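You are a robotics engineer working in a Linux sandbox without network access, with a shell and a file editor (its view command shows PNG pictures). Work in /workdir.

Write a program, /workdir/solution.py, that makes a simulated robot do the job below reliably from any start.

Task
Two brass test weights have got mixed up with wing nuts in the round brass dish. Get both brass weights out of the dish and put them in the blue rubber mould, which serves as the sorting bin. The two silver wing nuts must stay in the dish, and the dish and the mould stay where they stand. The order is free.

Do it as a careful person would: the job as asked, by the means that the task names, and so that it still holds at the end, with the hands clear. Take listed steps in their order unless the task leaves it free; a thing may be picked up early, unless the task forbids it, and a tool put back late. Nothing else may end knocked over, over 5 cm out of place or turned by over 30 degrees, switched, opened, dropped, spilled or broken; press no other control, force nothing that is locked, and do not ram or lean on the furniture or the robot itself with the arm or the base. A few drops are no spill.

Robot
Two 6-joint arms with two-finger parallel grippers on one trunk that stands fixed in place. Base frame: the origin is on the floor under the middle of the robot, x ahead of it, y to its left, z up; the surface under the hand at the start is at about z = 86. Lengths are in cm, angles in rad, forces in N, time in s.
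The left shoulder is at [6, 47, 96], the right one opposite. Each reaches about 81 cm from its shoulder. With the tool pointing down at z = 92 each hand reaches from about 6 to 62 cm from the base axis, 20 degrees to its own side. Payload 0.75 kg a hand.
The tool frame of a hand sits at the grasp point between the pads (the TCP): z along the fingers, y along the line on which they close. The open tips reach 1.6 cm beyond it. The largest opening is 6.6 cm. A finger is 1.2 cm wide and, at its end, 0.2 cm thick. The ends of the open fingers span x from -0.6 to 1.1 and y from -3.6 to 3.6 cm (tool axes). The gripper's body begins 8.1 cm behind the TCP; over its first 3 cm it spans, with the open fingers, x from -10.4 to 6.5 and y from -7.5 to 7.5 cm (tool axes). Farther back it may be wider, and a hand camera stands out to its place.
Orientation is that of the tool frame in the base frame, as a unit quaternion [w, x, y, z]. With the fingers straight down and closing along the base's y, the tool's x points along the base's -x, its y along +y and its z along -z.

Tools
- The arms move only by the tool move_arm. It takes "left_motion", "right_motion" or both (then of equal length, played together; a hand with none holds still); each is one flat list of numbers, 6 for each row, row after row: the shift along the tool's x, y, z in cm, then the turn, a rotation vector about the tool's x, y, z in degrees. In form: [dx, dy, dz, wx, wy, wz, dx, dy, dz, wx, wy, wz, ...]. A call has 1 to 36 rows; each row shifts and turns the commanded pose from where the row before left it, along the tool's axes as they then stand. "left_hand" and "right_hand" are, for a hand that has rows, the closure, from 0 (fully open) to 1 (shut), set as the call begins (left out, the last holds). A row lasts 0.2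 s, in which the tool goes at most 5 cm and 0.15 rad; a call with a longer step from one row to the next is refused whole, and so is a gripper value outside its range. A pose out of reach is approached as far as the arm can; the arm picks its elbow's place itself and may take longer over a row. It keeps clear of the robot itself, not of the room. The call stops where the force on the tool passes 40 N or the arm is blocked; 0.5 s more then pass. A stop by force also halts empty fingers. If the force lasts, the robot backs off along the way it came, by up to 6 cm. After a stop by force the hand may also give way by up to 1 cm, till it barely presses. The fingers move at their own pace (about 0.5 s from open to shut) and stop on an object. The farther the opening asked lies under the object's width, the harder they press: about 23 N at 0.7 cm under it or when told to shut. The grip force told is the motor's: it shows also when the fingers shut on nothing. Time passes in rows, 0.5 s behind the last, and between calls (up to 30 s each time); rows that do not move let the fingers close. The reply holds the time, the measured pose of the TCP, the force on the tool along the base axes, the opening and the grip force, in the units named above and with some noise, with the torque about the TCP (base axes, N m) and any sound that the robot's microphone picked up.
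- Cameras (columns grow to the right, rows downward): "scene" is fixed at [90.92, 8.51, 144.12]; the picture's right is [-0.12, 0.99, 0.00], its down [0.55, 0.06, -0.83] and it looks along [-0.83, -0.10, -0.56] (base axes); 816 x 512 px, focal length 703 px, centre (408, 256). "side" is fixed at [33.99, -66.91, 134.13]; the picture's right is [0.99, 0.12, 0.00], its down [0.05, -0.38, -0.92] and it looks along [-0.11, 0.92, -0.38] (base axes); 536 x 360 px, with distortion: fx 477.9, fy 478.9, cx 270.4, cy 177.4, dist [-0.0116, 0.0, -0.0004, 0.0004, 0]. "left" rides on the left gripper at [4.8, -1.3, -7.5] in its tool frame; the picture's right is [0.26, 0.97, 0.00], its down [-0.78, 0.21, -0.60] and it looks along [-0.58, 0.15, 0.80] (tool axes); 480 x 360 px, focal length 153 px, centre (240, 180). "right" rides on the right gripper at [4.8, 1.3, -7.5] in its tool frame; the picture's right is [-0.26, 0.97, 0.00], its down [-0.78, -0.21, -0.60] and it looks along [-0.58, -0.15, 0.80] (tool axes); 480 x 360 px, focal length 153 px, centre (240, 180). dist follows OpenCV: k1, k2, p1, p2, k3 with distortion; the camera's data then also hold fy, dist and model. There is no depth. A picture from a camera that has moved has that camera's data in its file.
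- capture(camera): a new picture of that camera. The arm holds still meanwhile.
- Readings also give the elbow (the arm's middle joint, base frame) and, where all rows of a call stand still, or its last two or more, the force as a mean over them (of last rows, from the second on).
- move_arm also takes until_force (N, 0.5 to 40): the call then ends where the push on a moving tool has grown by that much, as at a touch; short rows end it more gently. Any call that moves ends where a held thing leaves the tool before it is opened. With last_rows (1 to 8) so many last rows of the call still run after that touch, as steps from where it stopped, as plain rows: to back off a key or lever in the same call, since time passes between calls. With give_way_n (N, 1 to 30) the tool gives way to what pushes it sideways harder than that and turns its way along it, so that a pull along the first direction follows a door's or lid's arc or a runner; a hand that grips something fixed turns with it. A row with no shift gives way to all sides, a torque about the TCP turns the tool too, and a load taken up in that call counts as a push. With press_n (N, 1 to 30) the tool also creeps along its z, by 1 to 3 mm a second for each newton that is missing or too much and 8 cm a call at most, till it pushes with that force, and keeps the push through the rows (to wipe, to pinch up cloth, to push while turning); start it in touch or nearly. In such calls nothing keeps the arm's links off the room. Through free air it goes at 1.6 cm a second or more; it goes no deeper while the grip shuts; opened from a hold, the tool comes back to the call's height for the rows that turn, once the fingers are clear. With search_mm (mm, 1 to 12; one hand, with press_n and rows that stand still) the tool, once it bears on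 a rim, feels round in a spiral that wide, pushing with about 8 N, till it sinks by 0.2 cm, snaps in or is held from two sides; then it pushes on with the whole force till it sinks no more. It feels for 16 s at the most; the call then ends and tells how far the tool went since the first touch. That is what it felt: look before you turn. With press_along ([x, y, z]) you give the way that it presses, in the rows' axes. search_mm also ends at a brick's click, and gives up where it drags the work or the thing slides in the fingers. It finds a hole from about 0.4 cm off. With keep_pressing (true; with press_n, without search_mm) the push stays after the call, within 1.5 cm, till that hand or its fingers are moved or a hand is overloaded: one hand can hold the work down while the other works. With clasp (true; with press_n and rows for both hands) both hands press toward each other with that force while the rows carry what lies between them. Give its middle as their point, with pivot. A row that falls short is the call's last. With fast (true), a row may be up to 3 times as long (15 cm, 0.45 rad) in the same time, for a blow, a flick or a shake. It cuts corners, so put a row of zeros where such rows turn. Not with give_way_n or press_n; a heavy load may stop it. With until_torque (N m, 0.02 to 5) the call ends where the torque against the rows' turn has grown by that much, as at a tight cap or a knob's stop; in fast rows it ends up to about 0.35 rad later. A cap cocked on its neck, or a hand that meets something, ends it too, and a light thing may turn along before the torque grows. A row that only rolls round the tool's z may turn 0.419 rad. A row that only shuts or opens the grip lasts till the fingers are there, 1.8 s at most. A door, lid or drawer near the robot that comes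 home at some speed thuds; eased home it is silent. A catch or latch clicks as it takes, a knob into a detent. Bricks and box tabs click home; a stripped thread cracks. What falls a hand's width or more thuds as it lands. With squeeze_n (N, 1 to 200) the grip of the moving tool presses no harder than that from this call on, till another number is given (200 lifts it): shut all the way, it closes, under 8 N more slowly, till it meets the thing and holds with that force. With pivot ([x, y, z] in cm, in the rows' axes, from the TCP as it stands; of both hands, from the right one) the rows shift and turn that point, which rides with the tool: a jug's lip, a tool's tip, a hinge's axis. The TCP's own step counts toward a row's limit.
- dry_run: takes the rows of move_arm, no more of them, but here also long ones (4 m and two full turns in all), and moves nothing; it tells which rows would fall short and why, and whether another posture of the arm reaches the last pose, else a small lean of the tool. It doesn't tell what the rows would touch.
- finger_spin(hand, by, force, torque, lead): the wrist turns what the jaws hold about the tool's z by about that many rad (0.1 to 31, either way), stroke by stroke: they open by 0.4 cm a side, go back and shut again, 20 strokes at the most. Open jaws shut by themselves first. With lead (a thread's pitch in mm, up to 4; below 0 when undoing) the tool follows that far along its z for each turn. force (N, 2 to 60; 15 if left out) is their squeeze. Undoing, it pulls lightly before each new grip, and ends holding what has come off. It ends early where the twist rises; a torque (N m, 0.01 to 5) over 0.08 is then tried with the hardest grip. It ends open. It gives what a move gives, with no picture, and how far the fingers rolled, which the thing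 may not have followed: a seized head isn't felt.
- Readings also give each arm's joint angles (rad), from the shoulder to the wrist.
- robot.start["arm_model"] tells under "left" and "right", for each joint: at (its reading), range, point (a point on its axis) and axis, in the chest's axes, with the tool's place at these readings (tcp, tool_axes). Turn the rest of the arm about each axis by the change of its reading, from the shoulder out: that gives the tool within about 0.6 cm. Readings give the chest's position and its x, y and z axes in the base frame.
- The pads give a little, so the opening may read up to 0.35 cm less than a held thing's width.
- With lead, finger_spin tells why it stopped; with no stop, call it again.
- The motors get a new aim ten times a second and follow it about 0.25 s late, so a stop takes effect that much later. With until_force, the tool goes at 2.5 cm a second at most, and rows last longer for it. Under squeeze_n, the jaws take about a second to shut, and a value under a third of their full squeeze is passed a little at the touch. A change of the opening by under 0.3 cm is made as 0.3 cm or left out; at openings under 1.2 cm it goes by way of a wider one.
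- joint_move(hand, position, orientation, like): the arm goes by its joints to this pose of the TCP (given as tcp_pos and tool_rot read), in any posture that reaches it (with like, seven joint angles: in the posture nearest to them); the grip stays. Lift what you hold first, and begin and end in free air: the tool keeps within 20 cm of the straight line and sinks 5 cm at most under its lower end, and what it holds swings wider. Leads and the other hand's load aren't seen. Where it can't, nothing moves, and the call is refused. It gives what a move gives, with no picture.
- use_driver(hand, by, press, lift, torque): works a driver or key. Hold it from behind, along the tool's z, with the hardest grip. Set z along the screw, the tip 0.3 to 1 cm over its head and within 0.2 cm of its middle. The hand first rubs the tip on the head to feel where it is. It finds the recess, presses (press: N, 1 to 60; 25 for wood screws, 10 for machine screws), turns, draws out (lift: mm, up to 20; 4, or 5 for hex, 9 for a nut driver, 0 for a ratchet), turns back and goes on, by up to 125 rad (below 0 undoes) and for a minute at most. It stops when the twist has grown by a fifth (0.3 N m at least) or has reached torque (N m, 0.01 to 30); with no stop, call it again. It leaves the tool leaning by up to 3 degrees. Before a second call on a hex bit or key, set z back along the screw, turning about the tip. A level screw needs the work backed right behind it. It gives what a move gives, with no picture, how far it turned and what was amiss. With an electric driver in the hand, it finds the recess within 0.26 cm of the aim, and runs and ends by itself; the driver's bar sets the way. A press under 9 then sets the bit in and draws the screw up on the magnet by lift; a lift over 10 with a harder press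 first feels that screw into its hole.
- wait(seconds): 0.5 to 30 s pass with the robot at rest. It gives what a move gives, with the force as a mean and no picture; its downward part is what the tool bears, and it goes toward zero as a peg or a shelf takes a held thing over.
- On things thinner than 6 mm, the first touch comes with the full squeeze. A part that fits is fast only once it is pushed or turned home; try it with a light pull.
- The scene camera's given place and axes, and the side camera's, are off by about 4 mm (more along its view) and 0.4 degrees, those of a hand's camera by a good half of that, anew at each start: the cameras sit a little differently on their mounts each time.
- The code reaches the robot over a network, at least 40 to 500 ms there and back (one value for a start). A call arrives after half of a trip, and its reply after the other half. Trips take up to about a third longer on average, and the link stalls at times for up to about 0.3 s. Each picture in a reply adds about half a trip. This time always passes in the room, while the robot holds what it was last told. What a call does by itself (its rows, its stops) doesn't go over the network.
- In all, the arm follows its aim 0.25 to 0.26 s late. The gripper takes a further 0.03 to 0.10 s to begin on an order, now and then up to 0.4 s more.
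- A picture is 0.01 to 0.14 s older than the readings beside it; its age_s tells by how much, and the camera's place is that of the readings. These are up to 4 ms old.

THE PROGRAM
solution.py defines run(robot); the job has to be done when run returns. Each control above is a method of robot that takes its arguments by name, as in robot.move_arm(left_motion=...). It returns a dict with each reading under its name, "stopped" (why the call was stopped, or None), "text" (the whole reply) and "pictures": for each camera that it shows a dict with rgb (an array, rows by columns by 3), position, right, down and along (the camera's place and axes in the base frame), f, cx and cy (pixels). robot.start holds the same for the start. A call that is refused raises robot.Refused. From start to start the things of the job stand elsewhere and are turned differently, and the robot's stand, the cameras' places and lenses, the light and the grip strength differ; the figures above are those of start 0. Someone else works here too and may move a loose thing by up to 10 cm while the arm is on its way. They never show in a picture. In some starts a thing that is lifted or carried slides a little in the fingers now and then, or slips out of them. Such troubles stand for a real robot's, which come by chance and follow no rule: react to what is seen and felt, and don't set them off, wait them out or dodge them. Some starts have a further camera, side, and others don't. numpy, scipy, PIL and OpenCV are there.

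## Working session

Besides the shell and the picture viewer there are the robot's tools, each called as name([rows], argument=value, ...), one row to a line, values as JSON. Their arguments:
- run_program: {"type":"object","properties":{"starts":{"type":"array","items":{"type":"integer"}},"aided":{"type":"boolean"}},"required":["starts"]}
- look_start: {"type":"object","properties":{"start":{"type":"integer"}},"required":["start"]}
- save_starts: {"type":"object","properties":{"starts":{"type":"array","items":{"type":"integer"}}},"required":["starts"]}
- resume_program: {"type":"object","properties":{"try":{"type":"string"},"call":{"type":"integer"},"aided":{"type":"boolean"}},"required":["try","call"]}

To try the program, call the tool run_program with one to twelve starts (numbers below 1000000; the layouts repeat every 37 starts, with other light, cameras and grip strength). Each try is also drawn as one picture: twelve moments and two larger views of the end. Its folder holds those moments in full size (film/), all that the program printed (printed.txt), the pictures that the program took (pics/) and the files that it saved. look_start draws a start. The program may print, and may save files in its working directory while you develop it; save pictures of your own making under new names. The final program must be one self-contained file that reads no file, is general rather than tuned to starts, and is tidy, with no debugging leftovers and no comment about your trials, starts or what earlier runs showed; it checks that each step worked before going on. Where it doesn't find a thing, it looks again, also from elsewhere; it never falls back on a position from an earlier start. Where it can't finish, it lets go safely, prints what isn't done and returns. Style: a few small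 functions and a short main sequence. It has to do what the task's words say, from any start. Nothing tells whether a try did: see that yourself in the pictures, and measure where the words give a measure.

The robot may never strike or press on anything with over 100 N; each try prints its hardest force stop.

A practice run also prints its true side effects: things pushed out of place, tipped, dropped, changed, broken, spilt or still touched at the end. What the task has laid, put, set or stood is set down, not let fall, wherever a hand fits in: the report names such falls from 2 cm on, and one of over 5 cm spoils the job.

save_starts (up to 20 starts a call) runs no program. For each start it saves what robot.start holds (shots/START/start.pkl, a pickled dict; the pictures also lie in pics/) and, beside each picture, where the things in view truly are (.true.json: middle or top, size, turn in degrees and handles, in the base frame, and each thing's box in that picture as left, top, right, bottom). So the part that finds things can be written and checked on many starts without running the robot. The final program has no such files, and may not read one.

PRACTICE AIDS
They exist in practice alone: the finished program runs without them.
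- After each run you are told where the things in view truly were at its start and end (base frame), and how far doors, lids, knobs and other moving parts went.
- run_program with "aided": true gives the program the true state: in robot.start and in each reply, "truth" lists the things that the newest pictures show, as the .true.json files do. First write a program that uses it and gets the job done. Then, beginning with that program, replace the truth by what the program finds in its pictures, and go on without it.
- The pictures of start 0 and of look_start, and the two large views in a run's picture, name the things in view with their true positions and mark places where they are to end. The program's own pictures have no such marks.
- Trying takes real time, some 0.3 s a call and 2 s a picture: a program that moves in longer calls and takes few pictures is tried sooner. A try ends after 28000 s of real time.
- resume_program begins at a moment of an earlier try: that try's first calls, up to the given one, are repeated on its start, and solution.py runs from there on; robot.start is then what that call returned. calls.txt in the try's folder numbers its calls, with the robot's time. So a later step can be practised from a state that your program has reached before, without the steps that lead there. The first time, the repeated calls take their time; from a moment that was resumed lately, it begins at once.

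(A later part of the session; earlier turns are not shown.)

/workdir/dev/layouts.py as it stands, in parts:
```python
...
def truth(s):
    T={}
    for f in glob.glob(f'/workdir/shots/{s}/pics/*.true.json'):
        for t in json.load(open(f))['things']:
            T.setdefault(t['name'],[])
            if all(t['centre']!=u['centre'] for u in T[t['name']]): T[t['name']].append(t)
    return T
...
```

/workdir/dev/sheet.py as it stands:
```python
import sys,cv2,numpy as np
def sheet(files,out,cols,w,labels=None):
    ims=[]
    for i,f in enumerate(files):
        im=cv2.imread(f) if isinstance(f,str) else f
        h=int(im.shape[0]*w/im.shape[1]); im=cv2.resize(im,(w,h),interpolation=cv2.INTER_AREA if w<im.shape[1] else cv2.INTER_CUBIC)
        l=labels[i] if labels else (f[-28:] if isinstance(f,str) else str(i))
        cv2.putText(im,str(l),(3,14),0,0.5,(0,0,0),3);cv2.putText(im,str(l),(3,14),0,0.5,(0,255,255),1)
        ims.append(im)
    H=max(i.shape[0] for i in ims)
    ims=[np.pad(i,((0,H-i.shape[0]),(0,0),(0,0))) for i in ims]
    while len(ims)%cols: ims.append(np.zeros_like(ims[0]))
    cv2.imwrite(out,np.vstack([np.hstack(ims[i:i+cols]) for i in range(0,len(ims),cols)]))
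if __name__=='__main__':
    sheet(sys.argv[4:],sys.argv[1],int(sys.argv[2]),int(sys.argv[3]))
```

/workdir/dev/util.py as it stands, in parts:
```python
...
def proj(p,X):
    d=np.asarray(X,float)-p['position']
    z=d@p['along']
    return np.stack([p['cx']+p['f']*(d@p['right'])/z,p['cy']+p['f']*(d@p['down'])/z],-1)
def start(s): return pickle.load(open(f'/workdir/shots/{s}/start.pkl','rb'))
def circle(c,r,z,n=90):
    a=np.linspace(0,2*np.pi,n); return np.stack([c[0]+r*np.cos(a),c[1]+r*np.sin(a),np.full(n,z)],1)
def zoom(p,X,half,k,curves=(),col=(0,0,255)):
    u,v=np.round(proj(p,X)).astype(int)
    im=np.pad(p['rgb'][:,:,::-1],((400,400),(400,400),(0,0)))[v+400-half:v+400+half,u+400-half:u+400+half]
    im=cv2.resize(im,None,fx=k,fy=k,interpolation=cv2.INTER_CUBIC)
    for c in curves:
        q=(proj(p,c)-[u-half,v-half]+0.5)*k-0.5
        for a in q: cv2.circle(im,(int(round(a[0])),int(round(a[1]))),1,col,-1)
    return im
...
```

run_program(starts=[0,1,2,7,10,24], aided=true)

```text
start 0: the program ran to its end; ended at 52 s after 58 calls; force stops 0; side effects: none; picture: runs/005_start0/film.png
truly, at the start (base frame, cm): middle test weight middle [41.3, -4.4, 88.0], turned 5.0 degrees; soap mould middle [37.6, 15.3, 88.5], turned 1.0 degrees; large test weight middle [36.6, -8.8, 88.2], turned 5.0 degrees; brass dish middle [38.9, -6.6, 88.9], turned 5.0 degrees; wing nut middle [41.6, -8.9, 87.2], turned 5.0 degrees; wing nut middle [36.2, -4.3, 87.2], turned 5.0 degrees; workshop rag middle [47.8, -28.6, 86.1], its own corners [[41.4, -38.5, 86.1], [56.0, -36.6, 86.1], [54.0, -19.1, 86.1], [39.4, -20.9, 86.2]], 100% lying open; diesel injector middle [44.5, 32.0, 92.5], turned 5.0 degrees; diesel injector middle [44.2, 36.0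, 92.5], turned 5.0 degrees; diesel injector middle [43.9, 40.0, 92.5], turned 5.0 degrees; injector rack middle [44.0, 38.0, 88.0], turned 5.0 degrees; vice crank middle [34.7, -53.1, 94.3], turned to 0.0 degrees (shut 0.0, open 360.0); diesel injector middle [43.5, 44.0, 92.5], turned 5.0 degrees; blow booth door middle [68.9, -29.3, 97.7], turned to 0.0 degrees (shut 0.0, open 105.0); bench vice jaw middle [46.0, -52.1, 94.3], slid to 0.0 (shut 0.0, open 5.6)
truly, at the end (base frame, cm): middle test weight middle [41.3, -4.4, 88.0], turned 5.0 degrees; soap mould middle [37.6, 15.3, 88.5], turned 1.0 degrees; large test weight middle [36.6, -8.8, 88.2], turned 5.0 degrees; diesel injector middle [44.5, 32.0, 92.5], turned 5.0 degrees; diesel injector middle [44.2, 36.0, 92.5], turned 5.0 degrees; diesel injector middle [43.9, 40.0, 92.5], turned 5.0 degrees; diesel injector middle [43.5, 44.0, 92.5], turned 5.0 degrees; vice crank middle [34.7, -53.1, 94.3], turned to 0.0 degrees (shut 0.0, open 360.0); injector rack middle [44.0, 38.0, 88.0], turned 5.0 degrees; workshop rag middle [47.8, -28.6, 86.1], its own corners [[41.4, -38.5, 86.1], [56.0, -36.6, 86.1], [54.0, -19.1, 86.1], [39.4, -20.9, 86.2]], 100% lying open; bench vice jaw middle [46.0, -52.1, 94.3], slid to 0.0 (shut 0.0, open 5.6); wing nut middle [41.6, -8.9, 87.2], turned 5.0 degrees; brass dish middle [38.9, -6.6, 88.9], turned 5.0 degrees; wing nut middle [36.2, -4.3, 87.2], turned 5.0 degrees; rusty pipe nipple middle [41.4, 57.6, 87.3], turned 95.0 degrees; injector tester pump lever middle [70.8, 32.2, 109.9], turned to -0.0 degrees (shut 0.0, open 40.0)
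truly, parts that move: vice crank turns from 0 (shut) to 360 (open) degrees: 0 at the start, 0 to 0 on the way, 0 at the end; blow booth door turns from 0 (shut) to 105 (open) degrees: 0 at the start, 0 to 0 on the way, 0 at the end; bench vice jaw slides from 0 (shut) to 56 (open) mm: 0 at the start, 0 to 0 on the way, 0 at the end; battery charger switch turns from 0 (shut) to 70 (open) degrees: -0 at the start, -0 to -0 on the way, -0 at the end; injector tester pump lever turns from 0 (shut) to 40 (open) degrees: -0 at the start, -0 to -0 on the way, -0 at the end

start 1: the program ran to its end; ended at 68 s after 58 calls; force stops 0; side effects: none; picture: runs/005_start1/film.png
truly, at the start (base frame, cm): middle test weight middle [46.0, -12.5, 88.0], turned -4.0 degrees; soap mould middle [59.2, 6.1, 88.5], turned -153.0 degrees; large test weight middle [40.7, -16.2, 88.2], turned -4.0 degrees; brass dish middle [43.3, -14.3, 88.9], turned -4.0 degrees; wing nut middle [41.0, -11.7, 87.2], turned -4.0 degrees; wing nut middle [45.6, -17.0, 87.2], turned -4.0 degrees; diesel injector middle [53.7, 23.0, 92.5], turned -4.0 degrees; workshop rag middle [47.6, -37.4, 86.1], its own corners [[39.7, -46.2, 86.1], [54.4, -46.6, 86.1], [55.2, -29.0, 86.1], [40.4, -28.5, 86.2]], 100% lying open; diesel injector middle [54.0, 27.0, 92.5], turned -4.0 degrees; diesel injector middle [54.3, 31.0, 92.5], turned -4.0 degrees; injector rack middle [54.2, 29.0, 88.0], turned -4.0 degrees; diesel injector middle [54.6, 35.0, 92.5], turned -4.0 degrees; vice crank middle [30.8, -59.6, 94.3], turned to 0.0 degrees (shut 0.0, open 360.0)
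truly, at the end (base frame, cm): middle test weight middle [46.0, -12.5, 88.0], turned -4.0 degrees; soap mould middle [59.2, 6.1, 88.5], turned -153.0 degrees; large test weight middle [40.7, -16.2, 88.2], turned -4.0 degrees; brass dish middle [43.3, -14.3, 88.9], turned -4.0 degrees; diesel injector middle [54.0, 27.0, 92.5], turned -4.0 degrees; wing nut middle [45.6, -17.0, 87.2], turned -4.0 degrees; diesel injector middle [54.3, 31.0, 92.5], turned -4.0 degrees; workshop rag middle [47.6, -37.4, 86.1], its own corners [[39.7, -46.2, 86.1], [54.4, -46.6, 86.1], [55.2, -29.0, 86.1], [40.4, -28.5, 86.2]], 100% lying open; diesel injector middle [53.7, 23.0, 92.5], turned -4.0 degrees; wing nut middle [41.0, -11.7, 87.2], turned -4.0 degrees; diesel injector middle [54.6, 35.0, 92.5], turned -4.0 degrees; vice crank middle [30.8, -59.6, 94.3], turned to 0.0 degrees (shut 0.0, open 360.0); injector rack middle [54.2, 29.0, 88.0], turned -4.0 degrees; bench vice jaw middle [42.2, -60.4, 94.3], slid to 0.0 (shut 0.0, open 5.6); rusty pipe nipple middle [54.6, 48.8, 87.3], turned 86.0 degrees; blow booth door middle [68.3, -41.4, 97.7], turned to 0.0 degrees (shut 0.0, open 105.0)
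truly, parts that move: vice crank turns from 0 (shut) to 360 (open) degrees: 0 at the start, 0 to 0 on the way, 0 at the end; blow booth door turns from 0 (shut) to 105 (open) degrees: 0 at the start, 0 to 0 on the way, 0 at the end; battery charger switch turns from 0 (shut) to 70 (open) degrees: -0 at the start, -0 to -0 on the way, -0 at the end; bench vice jaw slides from 0 (shut) to 56 (open) mm: 0 at the start, 0 to 0 on the way, 0 at the end; injector tester pump lever turns from 0 (shut) to 40 (open) degrees: -0 at the start, -0 to -0 on the way, -0 at the end; pressure pipe union turns from 0 (shut) to 85 (open) degrees: 85 at the start, 85 to 85 on the way, 85 at the end

start 2: the program ran to its end; ended at 53 s after 58 calls; force stops 0; side effects: none; picture: runs/005_start2/film.png
truly, at the start (base frame, cm): middle test weight middle [57.1, -6.6, 88.0], turned 3.0 degrees; soap mould middle [43.8, 5.6, 88.5], turned 30.0 degrees; large test weight middle [52.2, -10.8, 88.2], turned 3.0 degrees; workshop rag middle [44.4, -31.9, 86.1], its own corners [[37.6, -41.6, 86.1], [52.3, -40.3, 86.1], [51.0, -22.6, 86.1], [36.3, -24.0, 86.2]], 100% lying open; diesel injector middle [43.4, 28.8, 92.5], turned 3.0 degrees; wing nut middle [52.0, -6.3, 87.2], turned 3.0 degrees; brass dish middle [54.7, -8.7, 88.9], turned 3.0 degrees; diesel injector middle [43.2, 32.8, 92.5], turned 3.0 degrees; wing nut middle [57.3, -11.1, 87.2], turned 3.0 degrees; diesel injector middle [43.0, 36.8, 92.5], turned 3.0 degrees; injector rack middle [43.1, 34.8, 88.0], turned 3.0 degrees; blow booth door middle [65.5, -33.4, 97.7], turned to 0.0 degrees (shut 0.0, open 105.0); diesel injector middle [42.8, 40.8, 92.5], turned 3.0 degrees; vice crank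 middle [30.4, -55.9, 94.3], turned to 0.0 degrees (shut 0.0, open 360.0); bench vice jaw middle [41.8, -55.4, 94.3], slid to 0.0 (shut 0.0, open 5.6); battery charger switch middle [70.1, -8.0, 90.5], turned to -0.0 degrees (shut 0.0, open 70.0)
truly, at the end (base frame, cm): middle test weight middle [57.1, -6.6, 88.0], turned 3.0 degrees; soap mould middle [43.8, 5.6, 88.5], turned 30.0 degrees; large test weight middle [52.2, -10.8, 88.2], turned 3.0 degrees; diesel injector middle [43.4, 28.8, 92.5], turned 3.0 degrees; diesel injector middle [43.2, 32.8, 92.5], turned 3.0 degrees; diesel injector middle [43.0, 36.8, 92.5], turned 3.0 degrees; diesel injector middle [42.8, 40.8, 92.5], turned 3.0 degrees; injector rack middle [43.1, 34.8, 88.0], turned 3.0 degrees; workshop rag middle [44.4, -31.9, 86.1], its own corners [[37.6, -41.6, 86.1], [52.3, -40.3, 86.1], [51.0, -22.6, 86.1], [36.3, -24.0, 86.2]], 100% lying open; vice crank middle [30.4, -55.9, 94.3], turned to 0.0 degrees (shut 0.0, open 360.0); bench vice jaw middle [41.8, -55.4, 94.3], slid to 0.0 (shut 0.0, open 5.6); rusty pipe nipple middle [41.2, 54.5, 87.3], turned 93.0 degrees; blow booth door middle [65.5, -33.4, 97.7], turned to 0.0 degrees (shut 0.0, open 105.0); rusty coach bolt middle [40.3, 60.2, 86.9], turned 93.0 degrees; brass dish middle [54.7, -8.7, 88.9], turned 3.0 degrees; injector tester pump lever middle [69.7, 28.0, 109.9], turned to -0.0 degrees (shut 0.0, open 40.0)
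truly, parts that move: blow booth door turns from 0 (shut) to 105 (open) degrees: 0 at the start, 0 to 0 on the way, 0 at the end; vice crank turns from 0 (shut) to 360 (open) degrees: 0 at the start, 0 to 0 on the way, 0 at the end; bench vice jaw slides from 0 (shut) to 56 (open) mm: 0 at the start, 0 to 0 on the way, 0 at the end; battery charger switch turns from 0 (shut) to 70 (open) degrees: -0 at the start, -0 to -0 on the way, -0 at the end; injector tester pump lever turns from 0 (shut) to 40 (open) degrees: -0 at the start, -0 to -0 on the way, -0 at the end

start 7: the program ran to its end; ended at 60 s after 58 calls; force stops 0; side effects: none; picture: runs/005_start7/film.png
truly, at the start (base frame, cm): middle test weight middle [66.1, -18.5, 88.0], turned -2.0 degrees; soap mould middle [62.3, -0.3, 88.5], turned -169.0 degrees; large test weight middle [61.0, -22.3, 88.2], turned -2.0 degrees; diesel injector middle [49.1, 18.2, 92.5], turned -2.0 degrees; diesel injector middle [49.2, 22.2, 92.5], turned -2.0 degrees; diesel injector middle [49.4, 26.2, 92.5], turned -2.0 degrees; injector rack middle [49.3, 24.2, 88.0], turned -2.0 degrees; diesel injector middle [49.6, 30.2, 92.5], turned -2.0 degrees; workshop rag middle [44.7, -42.3, 86.1], its own corners [[37.1, -51.3, 86.1], [51.8, -51.3, 86.1], [52.0, -33.7, 86.1], [37.3, -33.7, 86.2]], 100% lying open; wing nut middle [61.2, -17.8, 87.2], turned -2.0 degrees
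truly, at the end (base frame, cm): middle test weight middle [66.1, -18.5, 88.0], turned -2.0 degrees; soap mould middle [62.3, -0.3, 88.5], turned -169.0 degrees; large test weight middle [61.0, -22.3, 88.2], turned -2.0 degrees; diesel injector middle [49.6, 30.2, 92.5], turned -2.0 degrees; diesel injector middle [49.4, 26.2, 92.5], turned -2.0 degrees; diesel injector middle [49.2, 22.2, 92.5], turned -2.0 degrees; diesel injector middle [49.1, 18.2, 92.5], turned -2.0 degrees; injector rack middle [49.3, 24.2, 88.0], turned -2.0 degrees; workshop rag middle [44.7, -42.3, 86.1], its own corners [[37.1, -51.3, 86.1], [51.8, -51.3, 86.1], [52.0, -33.7, 86.1], [37.3, -33.7, 86.2]], 100% lying open; rusty pipe nipple middle [49.2, 44.0, 87.3], turned 88.0 degrees; rusty coach bolt middle [48.9, 49.8, 86.9], turned 88.0 degrees; vice crank middle [28.6, -65.0, 94.3], turned to 0.0 degrees (shut 0.0, open 360.0); bench vice jaw middle [40.0, -65.5, 94.3], slid to 0.0 (shut 0.0, open 5.6); rusty hinge strap middle [49.7, 56.2, 86.4], turned 88.0 degrees; wing nut middle [61.2, -17.8, 87.2], turned -2.0 degrees; blow booth door middle [65.5, -45.7, 97.7], turned to 0.0 degrees (shut 0.0, open 105.0)
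truly, parts that move: battery charger switch turns from 0 (shut) to 70 (open) degrees: -0 at the start, -0 to -0 on the way, -0 at the end; blow booth door turns from 0 (shut) to 105 (open) degrees: 0 at the start, 0 to 0 on the way, 0 at the end; injector tester pump lever turns from 0 (shut) to 40 (open) degrees: -0 at the start, -0 to -0 on the way, -0 at the end; vice crank turns from 0 (shut) to 360 (open) degrees: 0 at the start, 0 to 0 on the way, 0 at the end; bench vice jaw slides from 0 (shut) to 56 (open) mm: 0 at the start, 0 to 0 on the way, 0 at the end; pressure pipe union turns from 0 (shut) to 85 (open) degrees: 85 at the start, 85 to 85 on the way, 85 at the end; gauge valve turns from 0 (shut) to 90 (open) degrees: 0 at the start, 0 to 0 on the way, 0 at the end

start 10: the program ran to its end; ended at 55 s after 58 calls; force stops 0; side effects: none; picture: runs/005_start10/film.png
truly, at the start (base frame, cm): middle test weight middle [64.2, -5.1, 88.0], turned 5.0 degrees; soap mould middle [53.9, 6.6, 88.5], turned 172.0 degrees; large test weight middle [59.6, -9.5, 88.2], turned 5.0 degrees; diesel injector middle [42.2, 29.0, 92.5], turned 5.0 degrees; diesel injector middle [41.8, 33.0, 92.5], turned 5.0 degrees; diesel injector middle [41.4, 37.0, 92.5], turned 5.0 degrees; workshop rag middle [46.0, -31.6, 86.1], its own corners [[39.7, -41.5, 86.1], [54.3, -39.6, 86.1], [52.1, -22.0, 86.1], [37.5, -24.0, 86.2]], 100% lying open; injector rack middle [41.6, 35.0, 88.0], turned 5.0 degrees; diesel injector middle [41.1, 41.0, 92.5], turned 5.0 degrees; wing nut middle [59.2, -5.1, 87.2], turned 5.0 degrees; brass dish middle [61.9, -7.3, 88.9], turned 5.0 degrees
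truly, at the end (base frame, cm): middle test weight middle [64.2, -5.2, 88.0], turned 5.0 degrees; soap mould middle [53.9, 6.6, 88.5], turned 172.0 degrees; large test weight middle [59.6, -9.6, 88.2], turned 5.0 degrees; diesel injector middle [42.2, 29.0, 92.5], turned 5.0 degrees; diesel injector middle [41.8, 33.0, 92.5], turned 5.0 degrees; diesel injector middle [41.4, 37.0, 92.5], turned 5.0 degrees; diesel injector middle [41.1, 41.0, 92.5], turned 5.0 degrees; injector rack middle [41.6, 35.0, 88.0], turned 5.0 degrees; workshop rag middle [46.0, -31.6, 86.1], its own corners [[39.7, -41.5, 86.1], [54.3, -39.6, 86.1], [52.1, -22.0, 86.1], [37.5, -24.0, 86.2]], 100% lying open; vice crank middle [33.1, -56.2, 94.3], turned to 0.0 degrees (shut 0.0, open 360.0); bench vice jaw middle [44.4, -55.1, 94.3], slid to 0.0 (shut 0.0, open 5.6); rusty pipe nipple middle [38.8, 54.6, 87.3], turned 95.0 degrees; rusty coach bolt middle [37.7, 60.2, 86.9], turned 95.0 degrees; injector tester pump lever middle [68.5, 29.4, 109.9], turned to -0.0 degrees (shut 0.0, open 40.0); blow booth door middle [67.1, -32.1, 97.7], turned to 0.0 degrees (shut 0.0, open 105.0)
truly, parts that move: injector tester pump lever turns from 0 (shut) to 40 (open) degrees: -0 at the start, -0 to -0 on the way, -0 at the end; battery charger switch turns from 0 (shut) to 70 (open) degrees: -0 at the start, -0 to -0 on the way, -0 at the end; blow booth door turns from 0 (shut) to 105 (open) degrees: 0 at the start, 0 to 0 on the way, 0 at the end; blow booth air valve turns from 0 (shut) to 90 (open) degrees: 0 at the start, 0 to 0 on the way, 0 at the end; vice crank turns from 0 (shut) to 360 (open) degrees: 0 at the start, 0 to 0 on the way, 0 at the end; bench vice jaw slides from 0 (shut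) to 56 (open) mm: 0 at the start, 0 to 0 on the way, 0 at the end; pressure pipe union turns from 0 (shut) to 85 (open) degrees: 85 at the start, 85 to 85 on the way, 85 at the end

start 24: the program ran to its end; ended at 51 s after 58 calls; force stops 0; side effects: none; picture: runs/005_start24/film.png
truly, at the start (base frame, cm): middle test weight middle [46.3, 8.0, 88.0], turned 6.0 degrees; soap mould middle [48.1, 22.1, 88.5], turned 176.0 degrees; large test weight middle [41.7, 3.5, 88.2], turned 6.0 degrees; diesel injector middle [42.2, 33.3, 92.5], turned 6.0 degrees; diesel injector middle [41.8, 37.3, 92.5], turned 6.0 degrees; diesel injector middle [41.4, 41.2, 92.5], turned 6.0 degrees; diesel injector middle [41.0, 45.2, 92.5], turned 6.0 degrees; injector rack middle [41.6, 39.3, 88.0], turned 6.0 degrees; wing nut middle [41.3, 8.0, 87.2], turned 6.0 degrees; brass dish middle [44.0, 5.7, 88.9], turned 6.0 degrees; wing nut middle [46.7, 3.5, 87.2], turned 6.0 degrees; injector tester pump lever middle [68.5, 33.9, 109.9], turned to -0.0 degrees (shut 0.0, open 40.0); rusty pipe nipple middle [38.6, 58.8, 87.3], turned 96.0 degrees; workshop rag middle [46.6, -27.2, 86.1], its own corners [[40.3, -37.3, 86.1], [54.9, -35.2, 86.1], [52.6, -17.7, 86.1], [38.0, -19.8, 86.2]], 100% lying open; pressure pipe union middle [73.1, 39.9, 108.0], turned to 85.0 degrees (shut 0.0, open 85.0); rusty coach bolt middle [37.5, 64.5, 86.9], turned 96.0 degrees
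truly, at the end (base frame, cm): middle test weight middle [46.3, 8.0, 88.0], turned 6.0 degrees; soap mould middle [48.1, 22.1, 88.5], turned 176.0 degrees; large test weight middle [41.7, 3.5, 88.2], turned 6.0 degrees; diesel injector middle [42.2, 33.3, 92.5], turned 6.0 degrees; diesel injector middle [41.8, 37.3, 92.5], turned 6.0 degrees; diesel injector middle [41.4, 41.2, 92.5], turned 6.0 degrees; diesel injector middle [41.0, 45.2, 92.5], turned 6.0 degrees; vice crank middle [33.8, -52.0, 94.3], turned to 0.0 degrees (shut 0.0, open 360.0); injector rack middle [41.6, 39.3, 88.0], turned 6.0 degrees; workshop rag middle [46.6, -27.2, 86.1], its own corners [[40.3, -37.3, 86.1], [54.9, -35.2, 86.1], [52.6, -17.7, 86.1], [38.0, -19.8, 86.2]], 100% lying open; bench vice jaw middle [45.2, -50.9, 94.3], slid to 0.0 (shut 0.0, open 5.6); wing nut middle [41.3, 8.0, 87.2], turned 6.0 degrees; brass dish middle [44.0, 5.7, 88.9], turned 6.0 degrees; rusty pipe nipple middle [38.6, 58.8, 87.3], turned 96.0 degrees; wing nut middle [46.7, 3.5, 87.2], turned 6.0 degrees; injector tester pump lever middle [68.5, 33.9, 109.9], turned to -0.0 degrees (shut 0.0, open 40.0)
truly, parts that move: injector tester pump lever turns from 0 (shut) to 40 (open) degrees: -0 at the start, -0 to -0 on the way, -0 at the end; pressure pipe union turns from 0 (shut) to 85 (open) degrees: 85 at the start, 85 to 85 on the way, 85 at the end; vice crank turns from 0 (shut) to 360 (open) degrees: 0 at the start, 0 to 0 on the way, 0 at the end; bench vice jaw slides from 0 (shut) to 56 (open) mm: 0 at the start, 0 to 0 on the way, 0 at the end; battery charger switch turns from 0 (shut) to 70 (open) degrees: -0 at the start, -0 to -0 on the way, -0 at the end; blow booth door turns from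 0 (shut) to 105 (open) degrees: 0 at the start, 0 to 0 on the way, 0 at the end
```

```bash
cd /workdir; cat >> dev/util.py <<'E'
def pose(r,h):
    w,x,y,z=r[h+'_tool_rot']
    return np.array(r[h+'_tcp_pos'],float),Rot.from_quat([x,y,z,w]).as_matrix()
def fk(model,q,chest=np.array([0,0,96.])):
    p=np.array(model['tcp'],float);R=np.array(model['tool_axes'],float).T
    R=Rot.from_matrix(R).as_matrix()
    for j in range(6,-1,-1):
        a=np.array(model['axis'][j],float)
        if not a.any(): continue
        Q=Rot.from_rotvec(a/np.linalg.norm(a)*(q[j]-model['at'][j])).as_matrix();c=np.array(model['point'][j])
        p=c+Q@(p-c);R=Q@R
    return p+chest,R
def ik(model,p,R,q0):
    from scipy.optimize import least_squares
    idx=[0,1,3,4,5,6]
    def f(x):
        q=np.zeros(7);q[idx]=x;a,A=fk(model,q)
        return np.r_[a-p,20*Rot.from_matrix(A@R.T).as_rotvec()]
    s=least_squares(f,np.array(q0)[idx]);q=np.zeros(7);q[idx]=s.x
    return q
E
cat > dev/lag.py <<'E'
from util import *
import matplotlib
E
cat > dev/lag.py <<'E'
from util import *
np.set_printoptions(precision=3,suppress=True,linewidth=200)
idx=[0,1,3,4,5,6]
for s in (0,1,2,7,10,24):
    D=pickle.load(open(f'/workdir/runs/005_start{s}/log.pkl','rb'));st=D['start']
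    prev={h:np.array(st[h+'_joint angles']) for h in('left','right')}
    rec={h:[] for h in prev}
    for e in D['log']:
        if e['kind']!='move':continue
        h=e['hand'];m=st['arm_model'][h];q=np.array(e['r'][h+'_joint angles'])
        qc=ik(m,*e['cmd'],q);qm=ik(m,*pose(e['r'],h),q)
        rec[h].append(np.r_[(q-prev[h])[idx],(qm-qc)[idx],(qm-q)[idx]])
        if s==2 and h=='right': print(f"{e['tag']:6s}",'dq',(q-prev[h])[idx]*1000//1,'err',((qm-qc)[idx]*1000).round(),'cart',(pose(e['r'],h)[0]-e['cmd'][0]).round(2))
        prev[h]=q
    for h in rec:
        A=np.array(rec[h])
        if len(A)<8: continue
        o=''
        for j in range(6):
            up=A[A[:,j]>0.004,6+j]*1000;dn=A[A[:,j]<-0.004,6+j]*1000
            o+=f' | +{np.median(up):5.0f}~{up.std():2.0f} -{np.median(dn):4.0f}~{dn.std():2.0f}' if len(up) and len(dn) else ' |   none'
        print(s,h[0],o,'fkdiff',np.abs(A[:,12:]).max().round(4))
E
cd dev; python3 lag.py
```

```text
0 l  | +   -6~ 2 -  -4~ 2 | +  -10~ 4 -  23~ 6 | +   -4~ 5 -  15~ 5 | +    8~ 0 -   8~ 0 | +   -9~ 2 -   2~ 5 | +   -6~ 4 -  -2~ 4 fkdiff 0.0028
0 r  | +   -2~ 1 -   4~ 2 | +    4~16 -  29~16 | +   -9~ 9 -   8~16 | +   -5~ 3 -  -1~ 2 | +   -3~ 6 -   8~ 7 | +   -2~ 2 -   5~ 2 fkdiff 0.0037
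1 l  | +   -5~ 3 -   2~ 3 | +   -4~ 6 -  40~14 | +  -13~11 -   3~13 | +   11~ 2 -  14~ 1 | +    2~ 5 -  10~11 | +   -5~ 4 -  -0~ 2 fkdiff 0.0052
1 r  | +   -4~ 2 -   2~ 2 | +   -7~ 5 -  31~ 7 | +  -10~ 8 -   7~ 8 | +    1~ 2 -   7~ 2 | +   -6~ 4 -   8~ 5 | +   -5~ 4 -   1~ 2 fkdiff 0.0033
high   dq [-201.  531. -634.    0. -214. -862.] err [ 3. -8. 11.  1.  7.  8.] cart [-0.38 -0.07  0.07]
mid    dq [ -36.   78.    5.   89.   17. -400.] err [-0. -6.  1.  6. -2.  8.] cart [-0.06  0.08  0.34]
low    dq [  0.  45.  11.  -5. -51.  -6.] err [-2. -7. -7.  4.  7.  5.] cart [ 0.   -0.04  0.6 ]
low    dq [   0.    2.  109.    0. -101.   -9.] err [-1.  2. -9.  3.  9.  5.] cart [0.   0.   0.19]
small  dq [  2. -43.  28.   1.  38.  -4.] err [-1. 34. -3.  5. -5. -4.] cart [ 0.13  0.13 -1.84]
small  dq [-17. -13.  80.   3. -57. -20.] err [ 2. 35. -9.  4.  9.  2.] cart [-0.14  0.11 -1.75]
small  dq [   2.    1. -148.    0.  102.   12.] err [-5. -4.  0.  7. -1. -4.] cart [ 0.1  -0.12  0.25]
small  dq [ 12.   0.  43.   0. -41.   5.] err [ -4.   6. -18.   8.  14.  -5.] cart [ 0.11 -0.02  0.23]
small  dq [   9.   54. -110.   -3.   52.   13.] err [-3. -7.  4.  7.  0. -3.] cart [-0.04 -0.07  0.29]
small  dq [ -6.  -8. 109.   0. -61.  -9.] err [  3.  48. -24.   5.  16.   4.] cart [-0.07  0.27 -1.99]
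small  dq [  0. -16.   7.   0.   0.   0.] err [ -3.  42. -14.   7.   2.  -6.] cart [ 0.2   0.1  -1.94]
small  dq [  0.   0.   5.   0. -18.  -2.] err [  4.  21. -14.   4.  12.   5.] cart [-0.2   0.29 -0.8 ]
up     dq [ -3. -38.  -2.   0.  59.   0.] err [ 1. 43. -3.  6. -2. -4.] cart [ 0.04  0.23 -2.31]
mid    dq [ -45.   73. -168.  180. -220. -124.] err [  2.   5. -18.  -2.  24.   8.] cart [-0.21  0.02  0.19]
low    dq [ -2.  64. -24.   7. -30. -13.] err [ -3.   3. -12.  11.  17.   0.] cart [-0.12 -0.03  0.19]
low    dq [   0.    4.  102.    8. -100.  -28.] err [ -3.  10. -17.   8.  16.  -0.] cart [ 0.04 -0.02 -0.06]
small  dq [-3. -7.  0.  0. 41.  6.] err [-2. 45. -1. 15.  2. -9.] cart [-0.11  0.09 -2.81]
small  dq [-13.  -4. -27.   0.  19.  -3.] err [-1. 32. -2. 10.  5. -1.] cart [-0.1   0.06 -1.98]
small  dq [ 21. -28.  61.  -2. -31.   7.] err [ -8.  39.  -4.  17.   9. -12.] cart [ 0.08 -0.2  -2.31]
small  dq [-12. -15.  46.   2. -27. -17.] err [-1. 41. -8.  8. 11. -1.] cart [-0.12  0.05 -2.32]
small  dq [  0.  -3. -70.  -3.  28.  13.] err [-2. -8. 20. 10. -9. -3.] cart [-0.14 -0.07 -0.11]
small  dq [ -3.   0.  42.   0. -15.  -7.] err [ 2. 26.  2.  4. -0.  3.] cart [-0.16  0.16 -1.73]
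small  dq [ -9.  11. -84.   0.  44.   2.] err [  2. -11.  18.   6. -10.  -1.] cart [-0.24  0.14  0.12]
small  dq [ 21.   1.  48.  -4. -53.   7.] err [-4. -4.  6. 11.  0. -6.] cart [-0.03 -0.11  0.05]
up     dq [ -8. -48.  41.   0.  32.   2.] err [-1. 37.  1. 11. -9. -4.] cart [ 0.11  0.23 -2.27]
park   dq [  61. -989.  834. -275.  590.  684.] err [ -5.  14.  -1.   3. -10.  -7.] cart [ 0.38  0.2  -0.36]
park   dq [ 0. -3.  2.  0.  0.  0.] err [ -4.  12.   1.   3. -10.  -6.] cart [ 0.33  0.18 -0.37]
2 l  | +   -4~ 1 -  -1~ 5 | +  -14~ 3 -  26~13 | +   -3~ 8 -  17~ 7 | +    7~ 3 -   8~ 0 | +   -9~ 5 -  -1~ 6 | +   -6~ 2 -  -1~ 4 fkdiff 0.0029
2 r  | +   -4~ 2 -   2~ 2 | +   -6~ 7 -  40~ 9 | +   -8~ 8 -   2~13 | +    7~ 5 -   4~ 0 | +   -2~ 5 -  10~ 6 | +   -6~ 3 -   4~ 3 fkdiff 0.005
7 r  | +   -3~ 2 -   3~ 2 | +   -1~ 7 -  43~13 | +  -11~ 8 -   5~12 | +   -1~ 4 -   4~ 4 | +   -0~ 6 -  12~ 7 | +   -6~ 4 -   0~ 3 fkdiff 0.0072
10 l  | +   -3~ 0 -   2~ 5 | +  -11~ 6 -  20~16 | +  -11~ 7 -   7~11 | +    5~ 2 -   9~ 1 | +   -2~ 5 -   5~ 7 | +   -4~ 2 -   2~ 5 fkdiff 0.0039
10 r  | +   -6~ 1 -  -0~ 4 | +    1~ 8 -  43~10 | +  -14~11 -  10~ 8 | +    8~ 3 -  15~ 3 | +   -3~ 6 -   6~ 6 | +   -6~ 2 -   2~ 4 fkdiff 0.0051
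24 l  | +   -3~ 2 -   4~ 2 | +   -6~ 6 -  38~11 | +  -14~ 7 -   6~11 | +   -5~ 2 -  -5~ 3 | +   -0~ 6 -   9~ 5 | +   -3~ 2 -   4~ 3 fkdiff 0.0064
```

```bash
cd /workdir; python3 - <<'E'
import sys; sys.path.insert(0,'dev')
from util import *
ims=[];L=[]
for s in (0,1,7,10,24):
    D=pickle.load(open(f'runs/005_start{s}/log.pkl','rb'))
    caps=[e for e in D['log'] if e['kind']=='cap' and e['hand']!='scene']
    for i in (0,3,7,12):
        e=caps[i];ims.append(e['r']['pictures'][e['hand']]['rgb'][:,:,::-1].copy());L.append(f'{s} {i}')
sheet(ims,'dev/a.png',4,480,L)
E
```

```text
(no output)
```

View /workdir/dev/a.png

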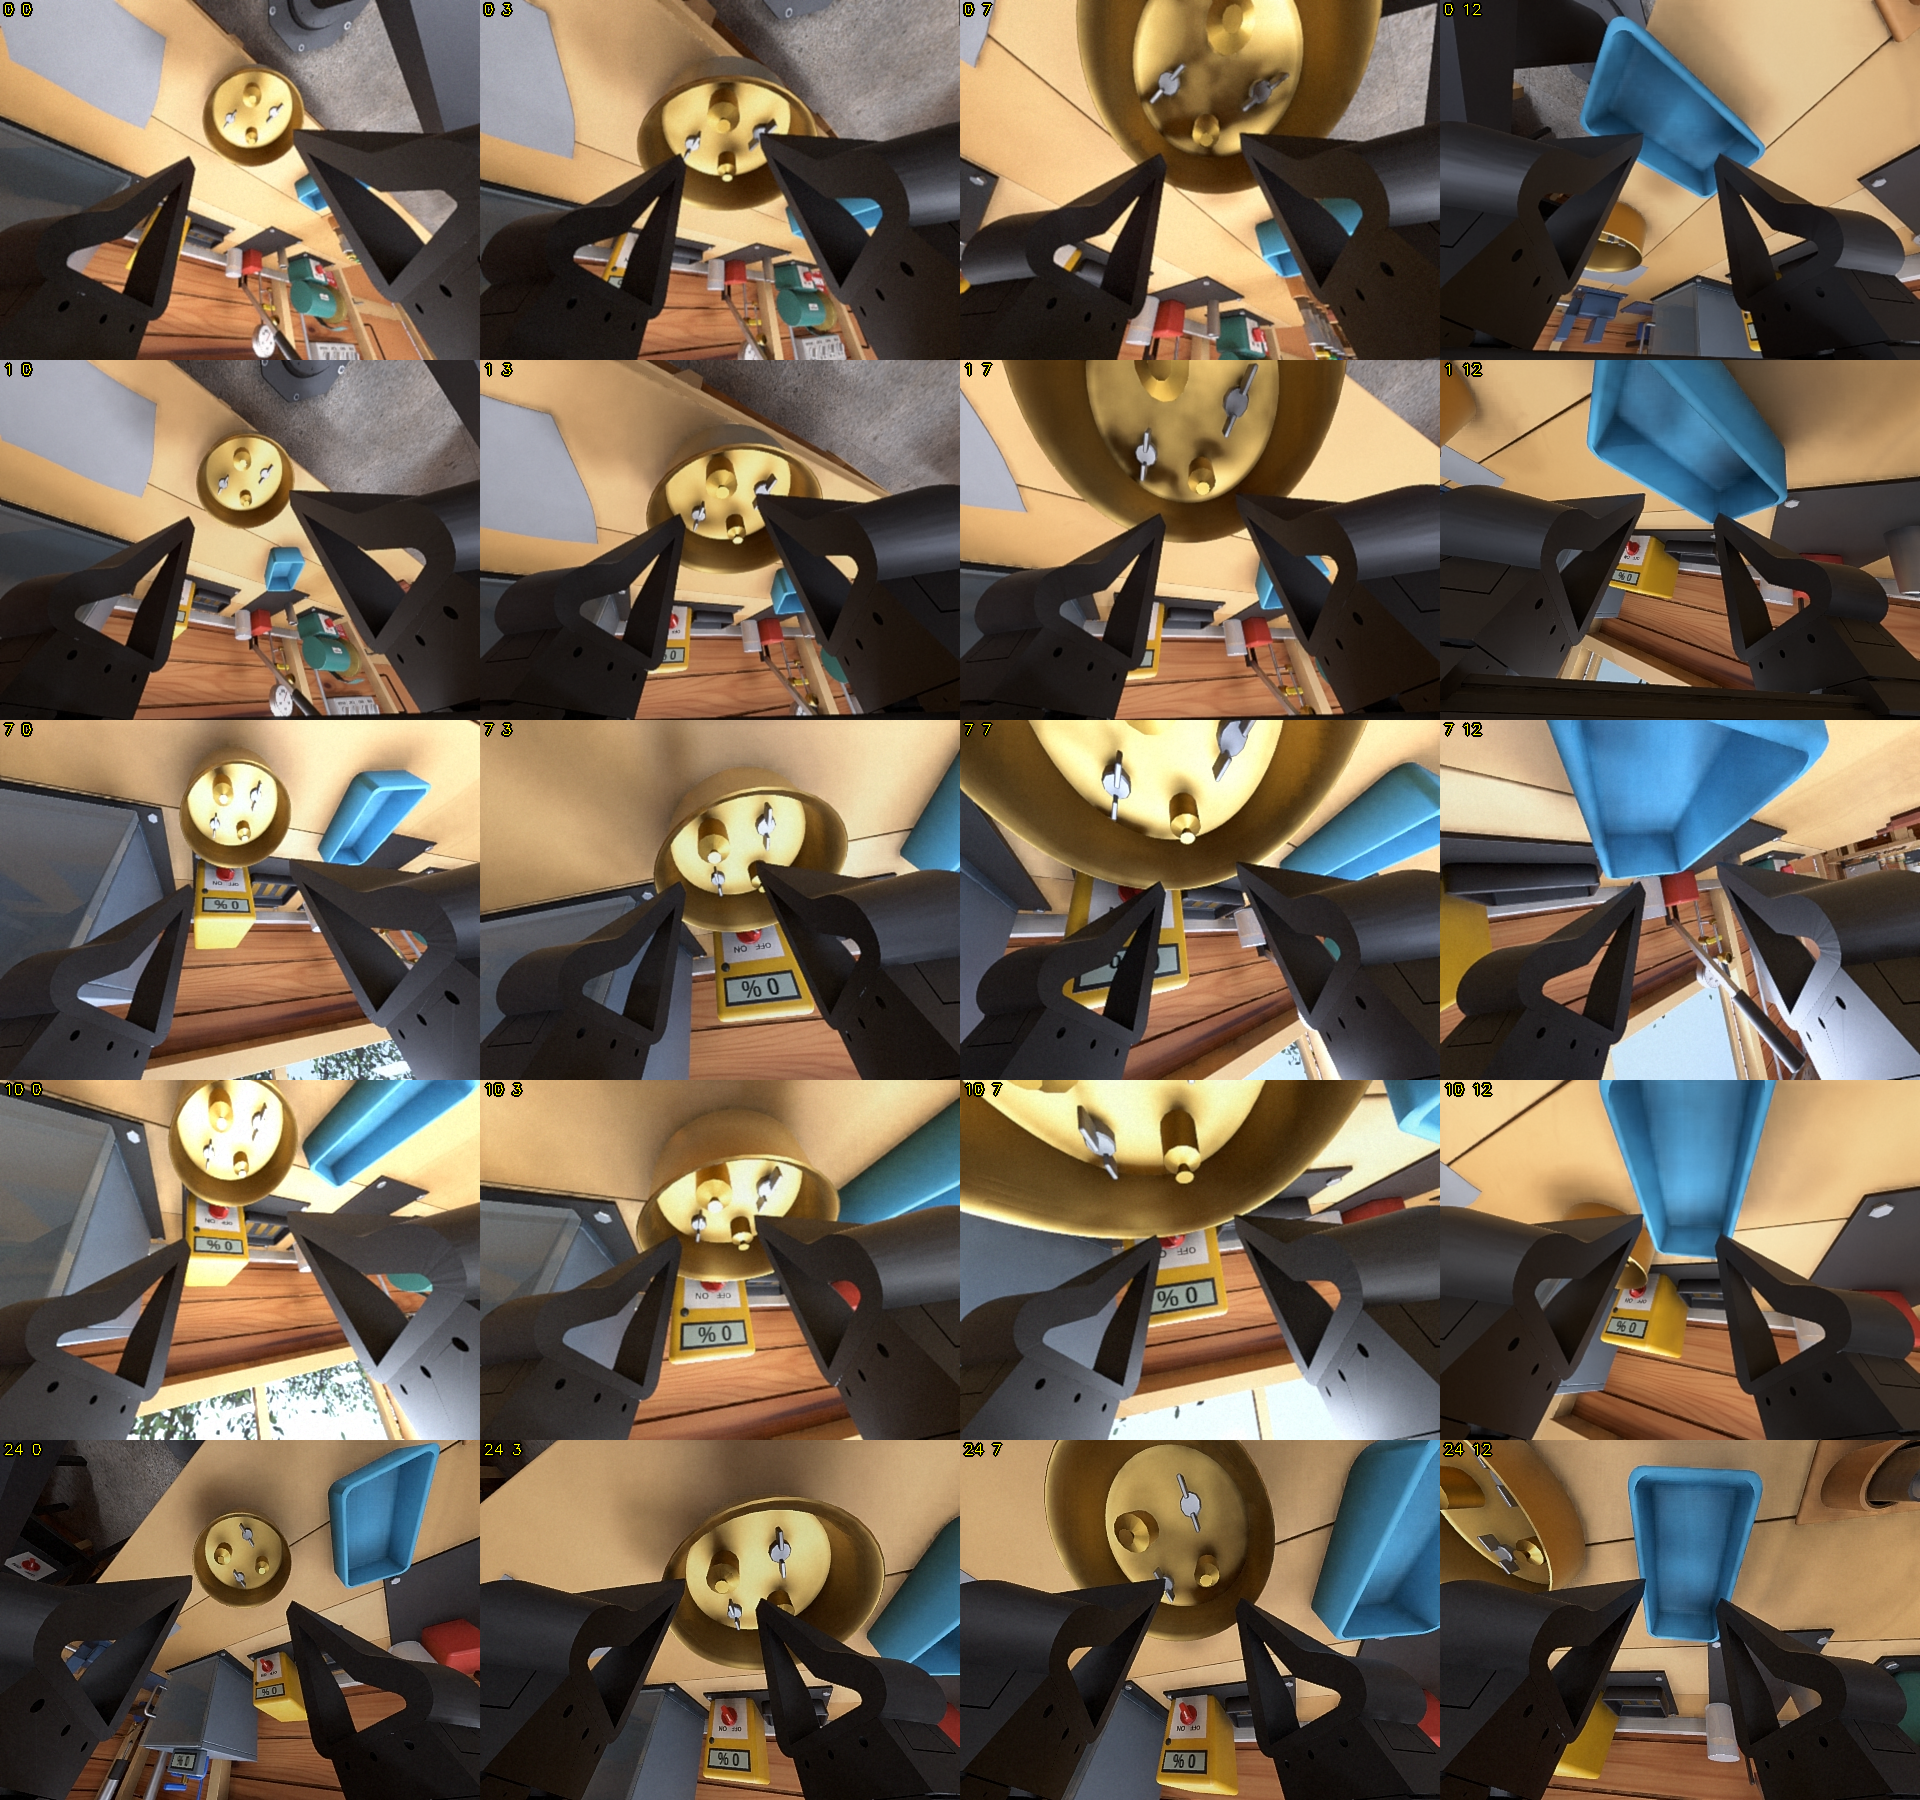

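```bash
cd /workdir/dev; cat > fit0.py <<'E'
from util import *
from scipy.optimize import least_squares
def prep(p):
    im=np.log(p['rgb'].astype(np.float32)+20)
    return cv2.GaussianBlur(im,(0,0),0.7)
def search(im,uv,n,rad):
    s=np.arange(-rad,rad+.01,0.5,dtype=np.float32)
    P=(uv[:,None]+n[:,None]*s[None,:,None]).astype(np.float32)
    prof=cv2.remap(im,P[...,0],P[...,1],cv2.INTER_LINEAR,borderMode=cv2.BORDER_REPLICATE)
    return s,prof
def normals(p,X,Tn):
    uv=proj(p,X);d=proj(p,X+1e-3*Tn)-uv;d/=np.linalg.norm(d,axis=1)[:,None]
    return uv,np.stack([d[:,1],-d[:,0]],1)
E
python3 - <<'E'
from fit0 import *
# rectified views of floor plane and rim plane in the dish frame
ims=[];L=[]
for s in (12,33,16,3):
    p=start(s)['pictures']['scene'];T=truth(s);c=np.array(T['brass dish'][0]['centre']);yaw=np.radians(T['brass dish'][0]['yaw'])
    for z,r in((86.4,6.0),(91.6,6.8)):
        g=(np.arange(480)-240)/28
        a,b=np.meshgrid(g,g)
        X=np.stack([c[0]+a*np.cos(yaw)-b*np.sin(yaw),c[1]+a*np.sin(yaw)+b*np.cos(yaw),np.full_like(a,z)],-1)
        uv=proj(p,X).astype(np.float32)
        im=cv2.remap(p['rgb'][:,:,::-1].copy(),uv[...,0],uv[...,1],cv2.INTER_CUBIC)
        for t in np.linspace(0,6.283,60): cv2.circle(im,(int(240+28*r*np.cos(t)),int(240+28*r*np.sin(t))),1,(255,0,0),-1)
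        ims.append(im);L.append(f'{s} z{z}')
for s,i in((24,7),(24,3),(1,5),(7,5)):
    D=pickle.load(open(f'../runs/005_start{s}/log.pkl','rb'))
    caps=[e for e in D['log'] if e['kind']=='cap' and e['hand']!='scene']
    e=caps[i];p=e['r']['pictures'][e['hand']];T=truth(s)
    c=(np.array(T['large test weight'][0]['centre'])+T['middle test weight'][0]['centre'])/2
    cv=[circle(c,6.0,86.4,50),circle(c,6.8,91.6,50)]+[circle(T[k][0]['centre'],r,z,20) for k,r,z in(('large test weight',1.3,88.9),('middle test weight',1.1,88.5))]
    ims.append(zoom(p,c,120,2,cv,(255,0,0)));L.append(f'{s} {i}')
sheet(ims,'a.png',4,480,L)
E
```

```text
(no output)
```

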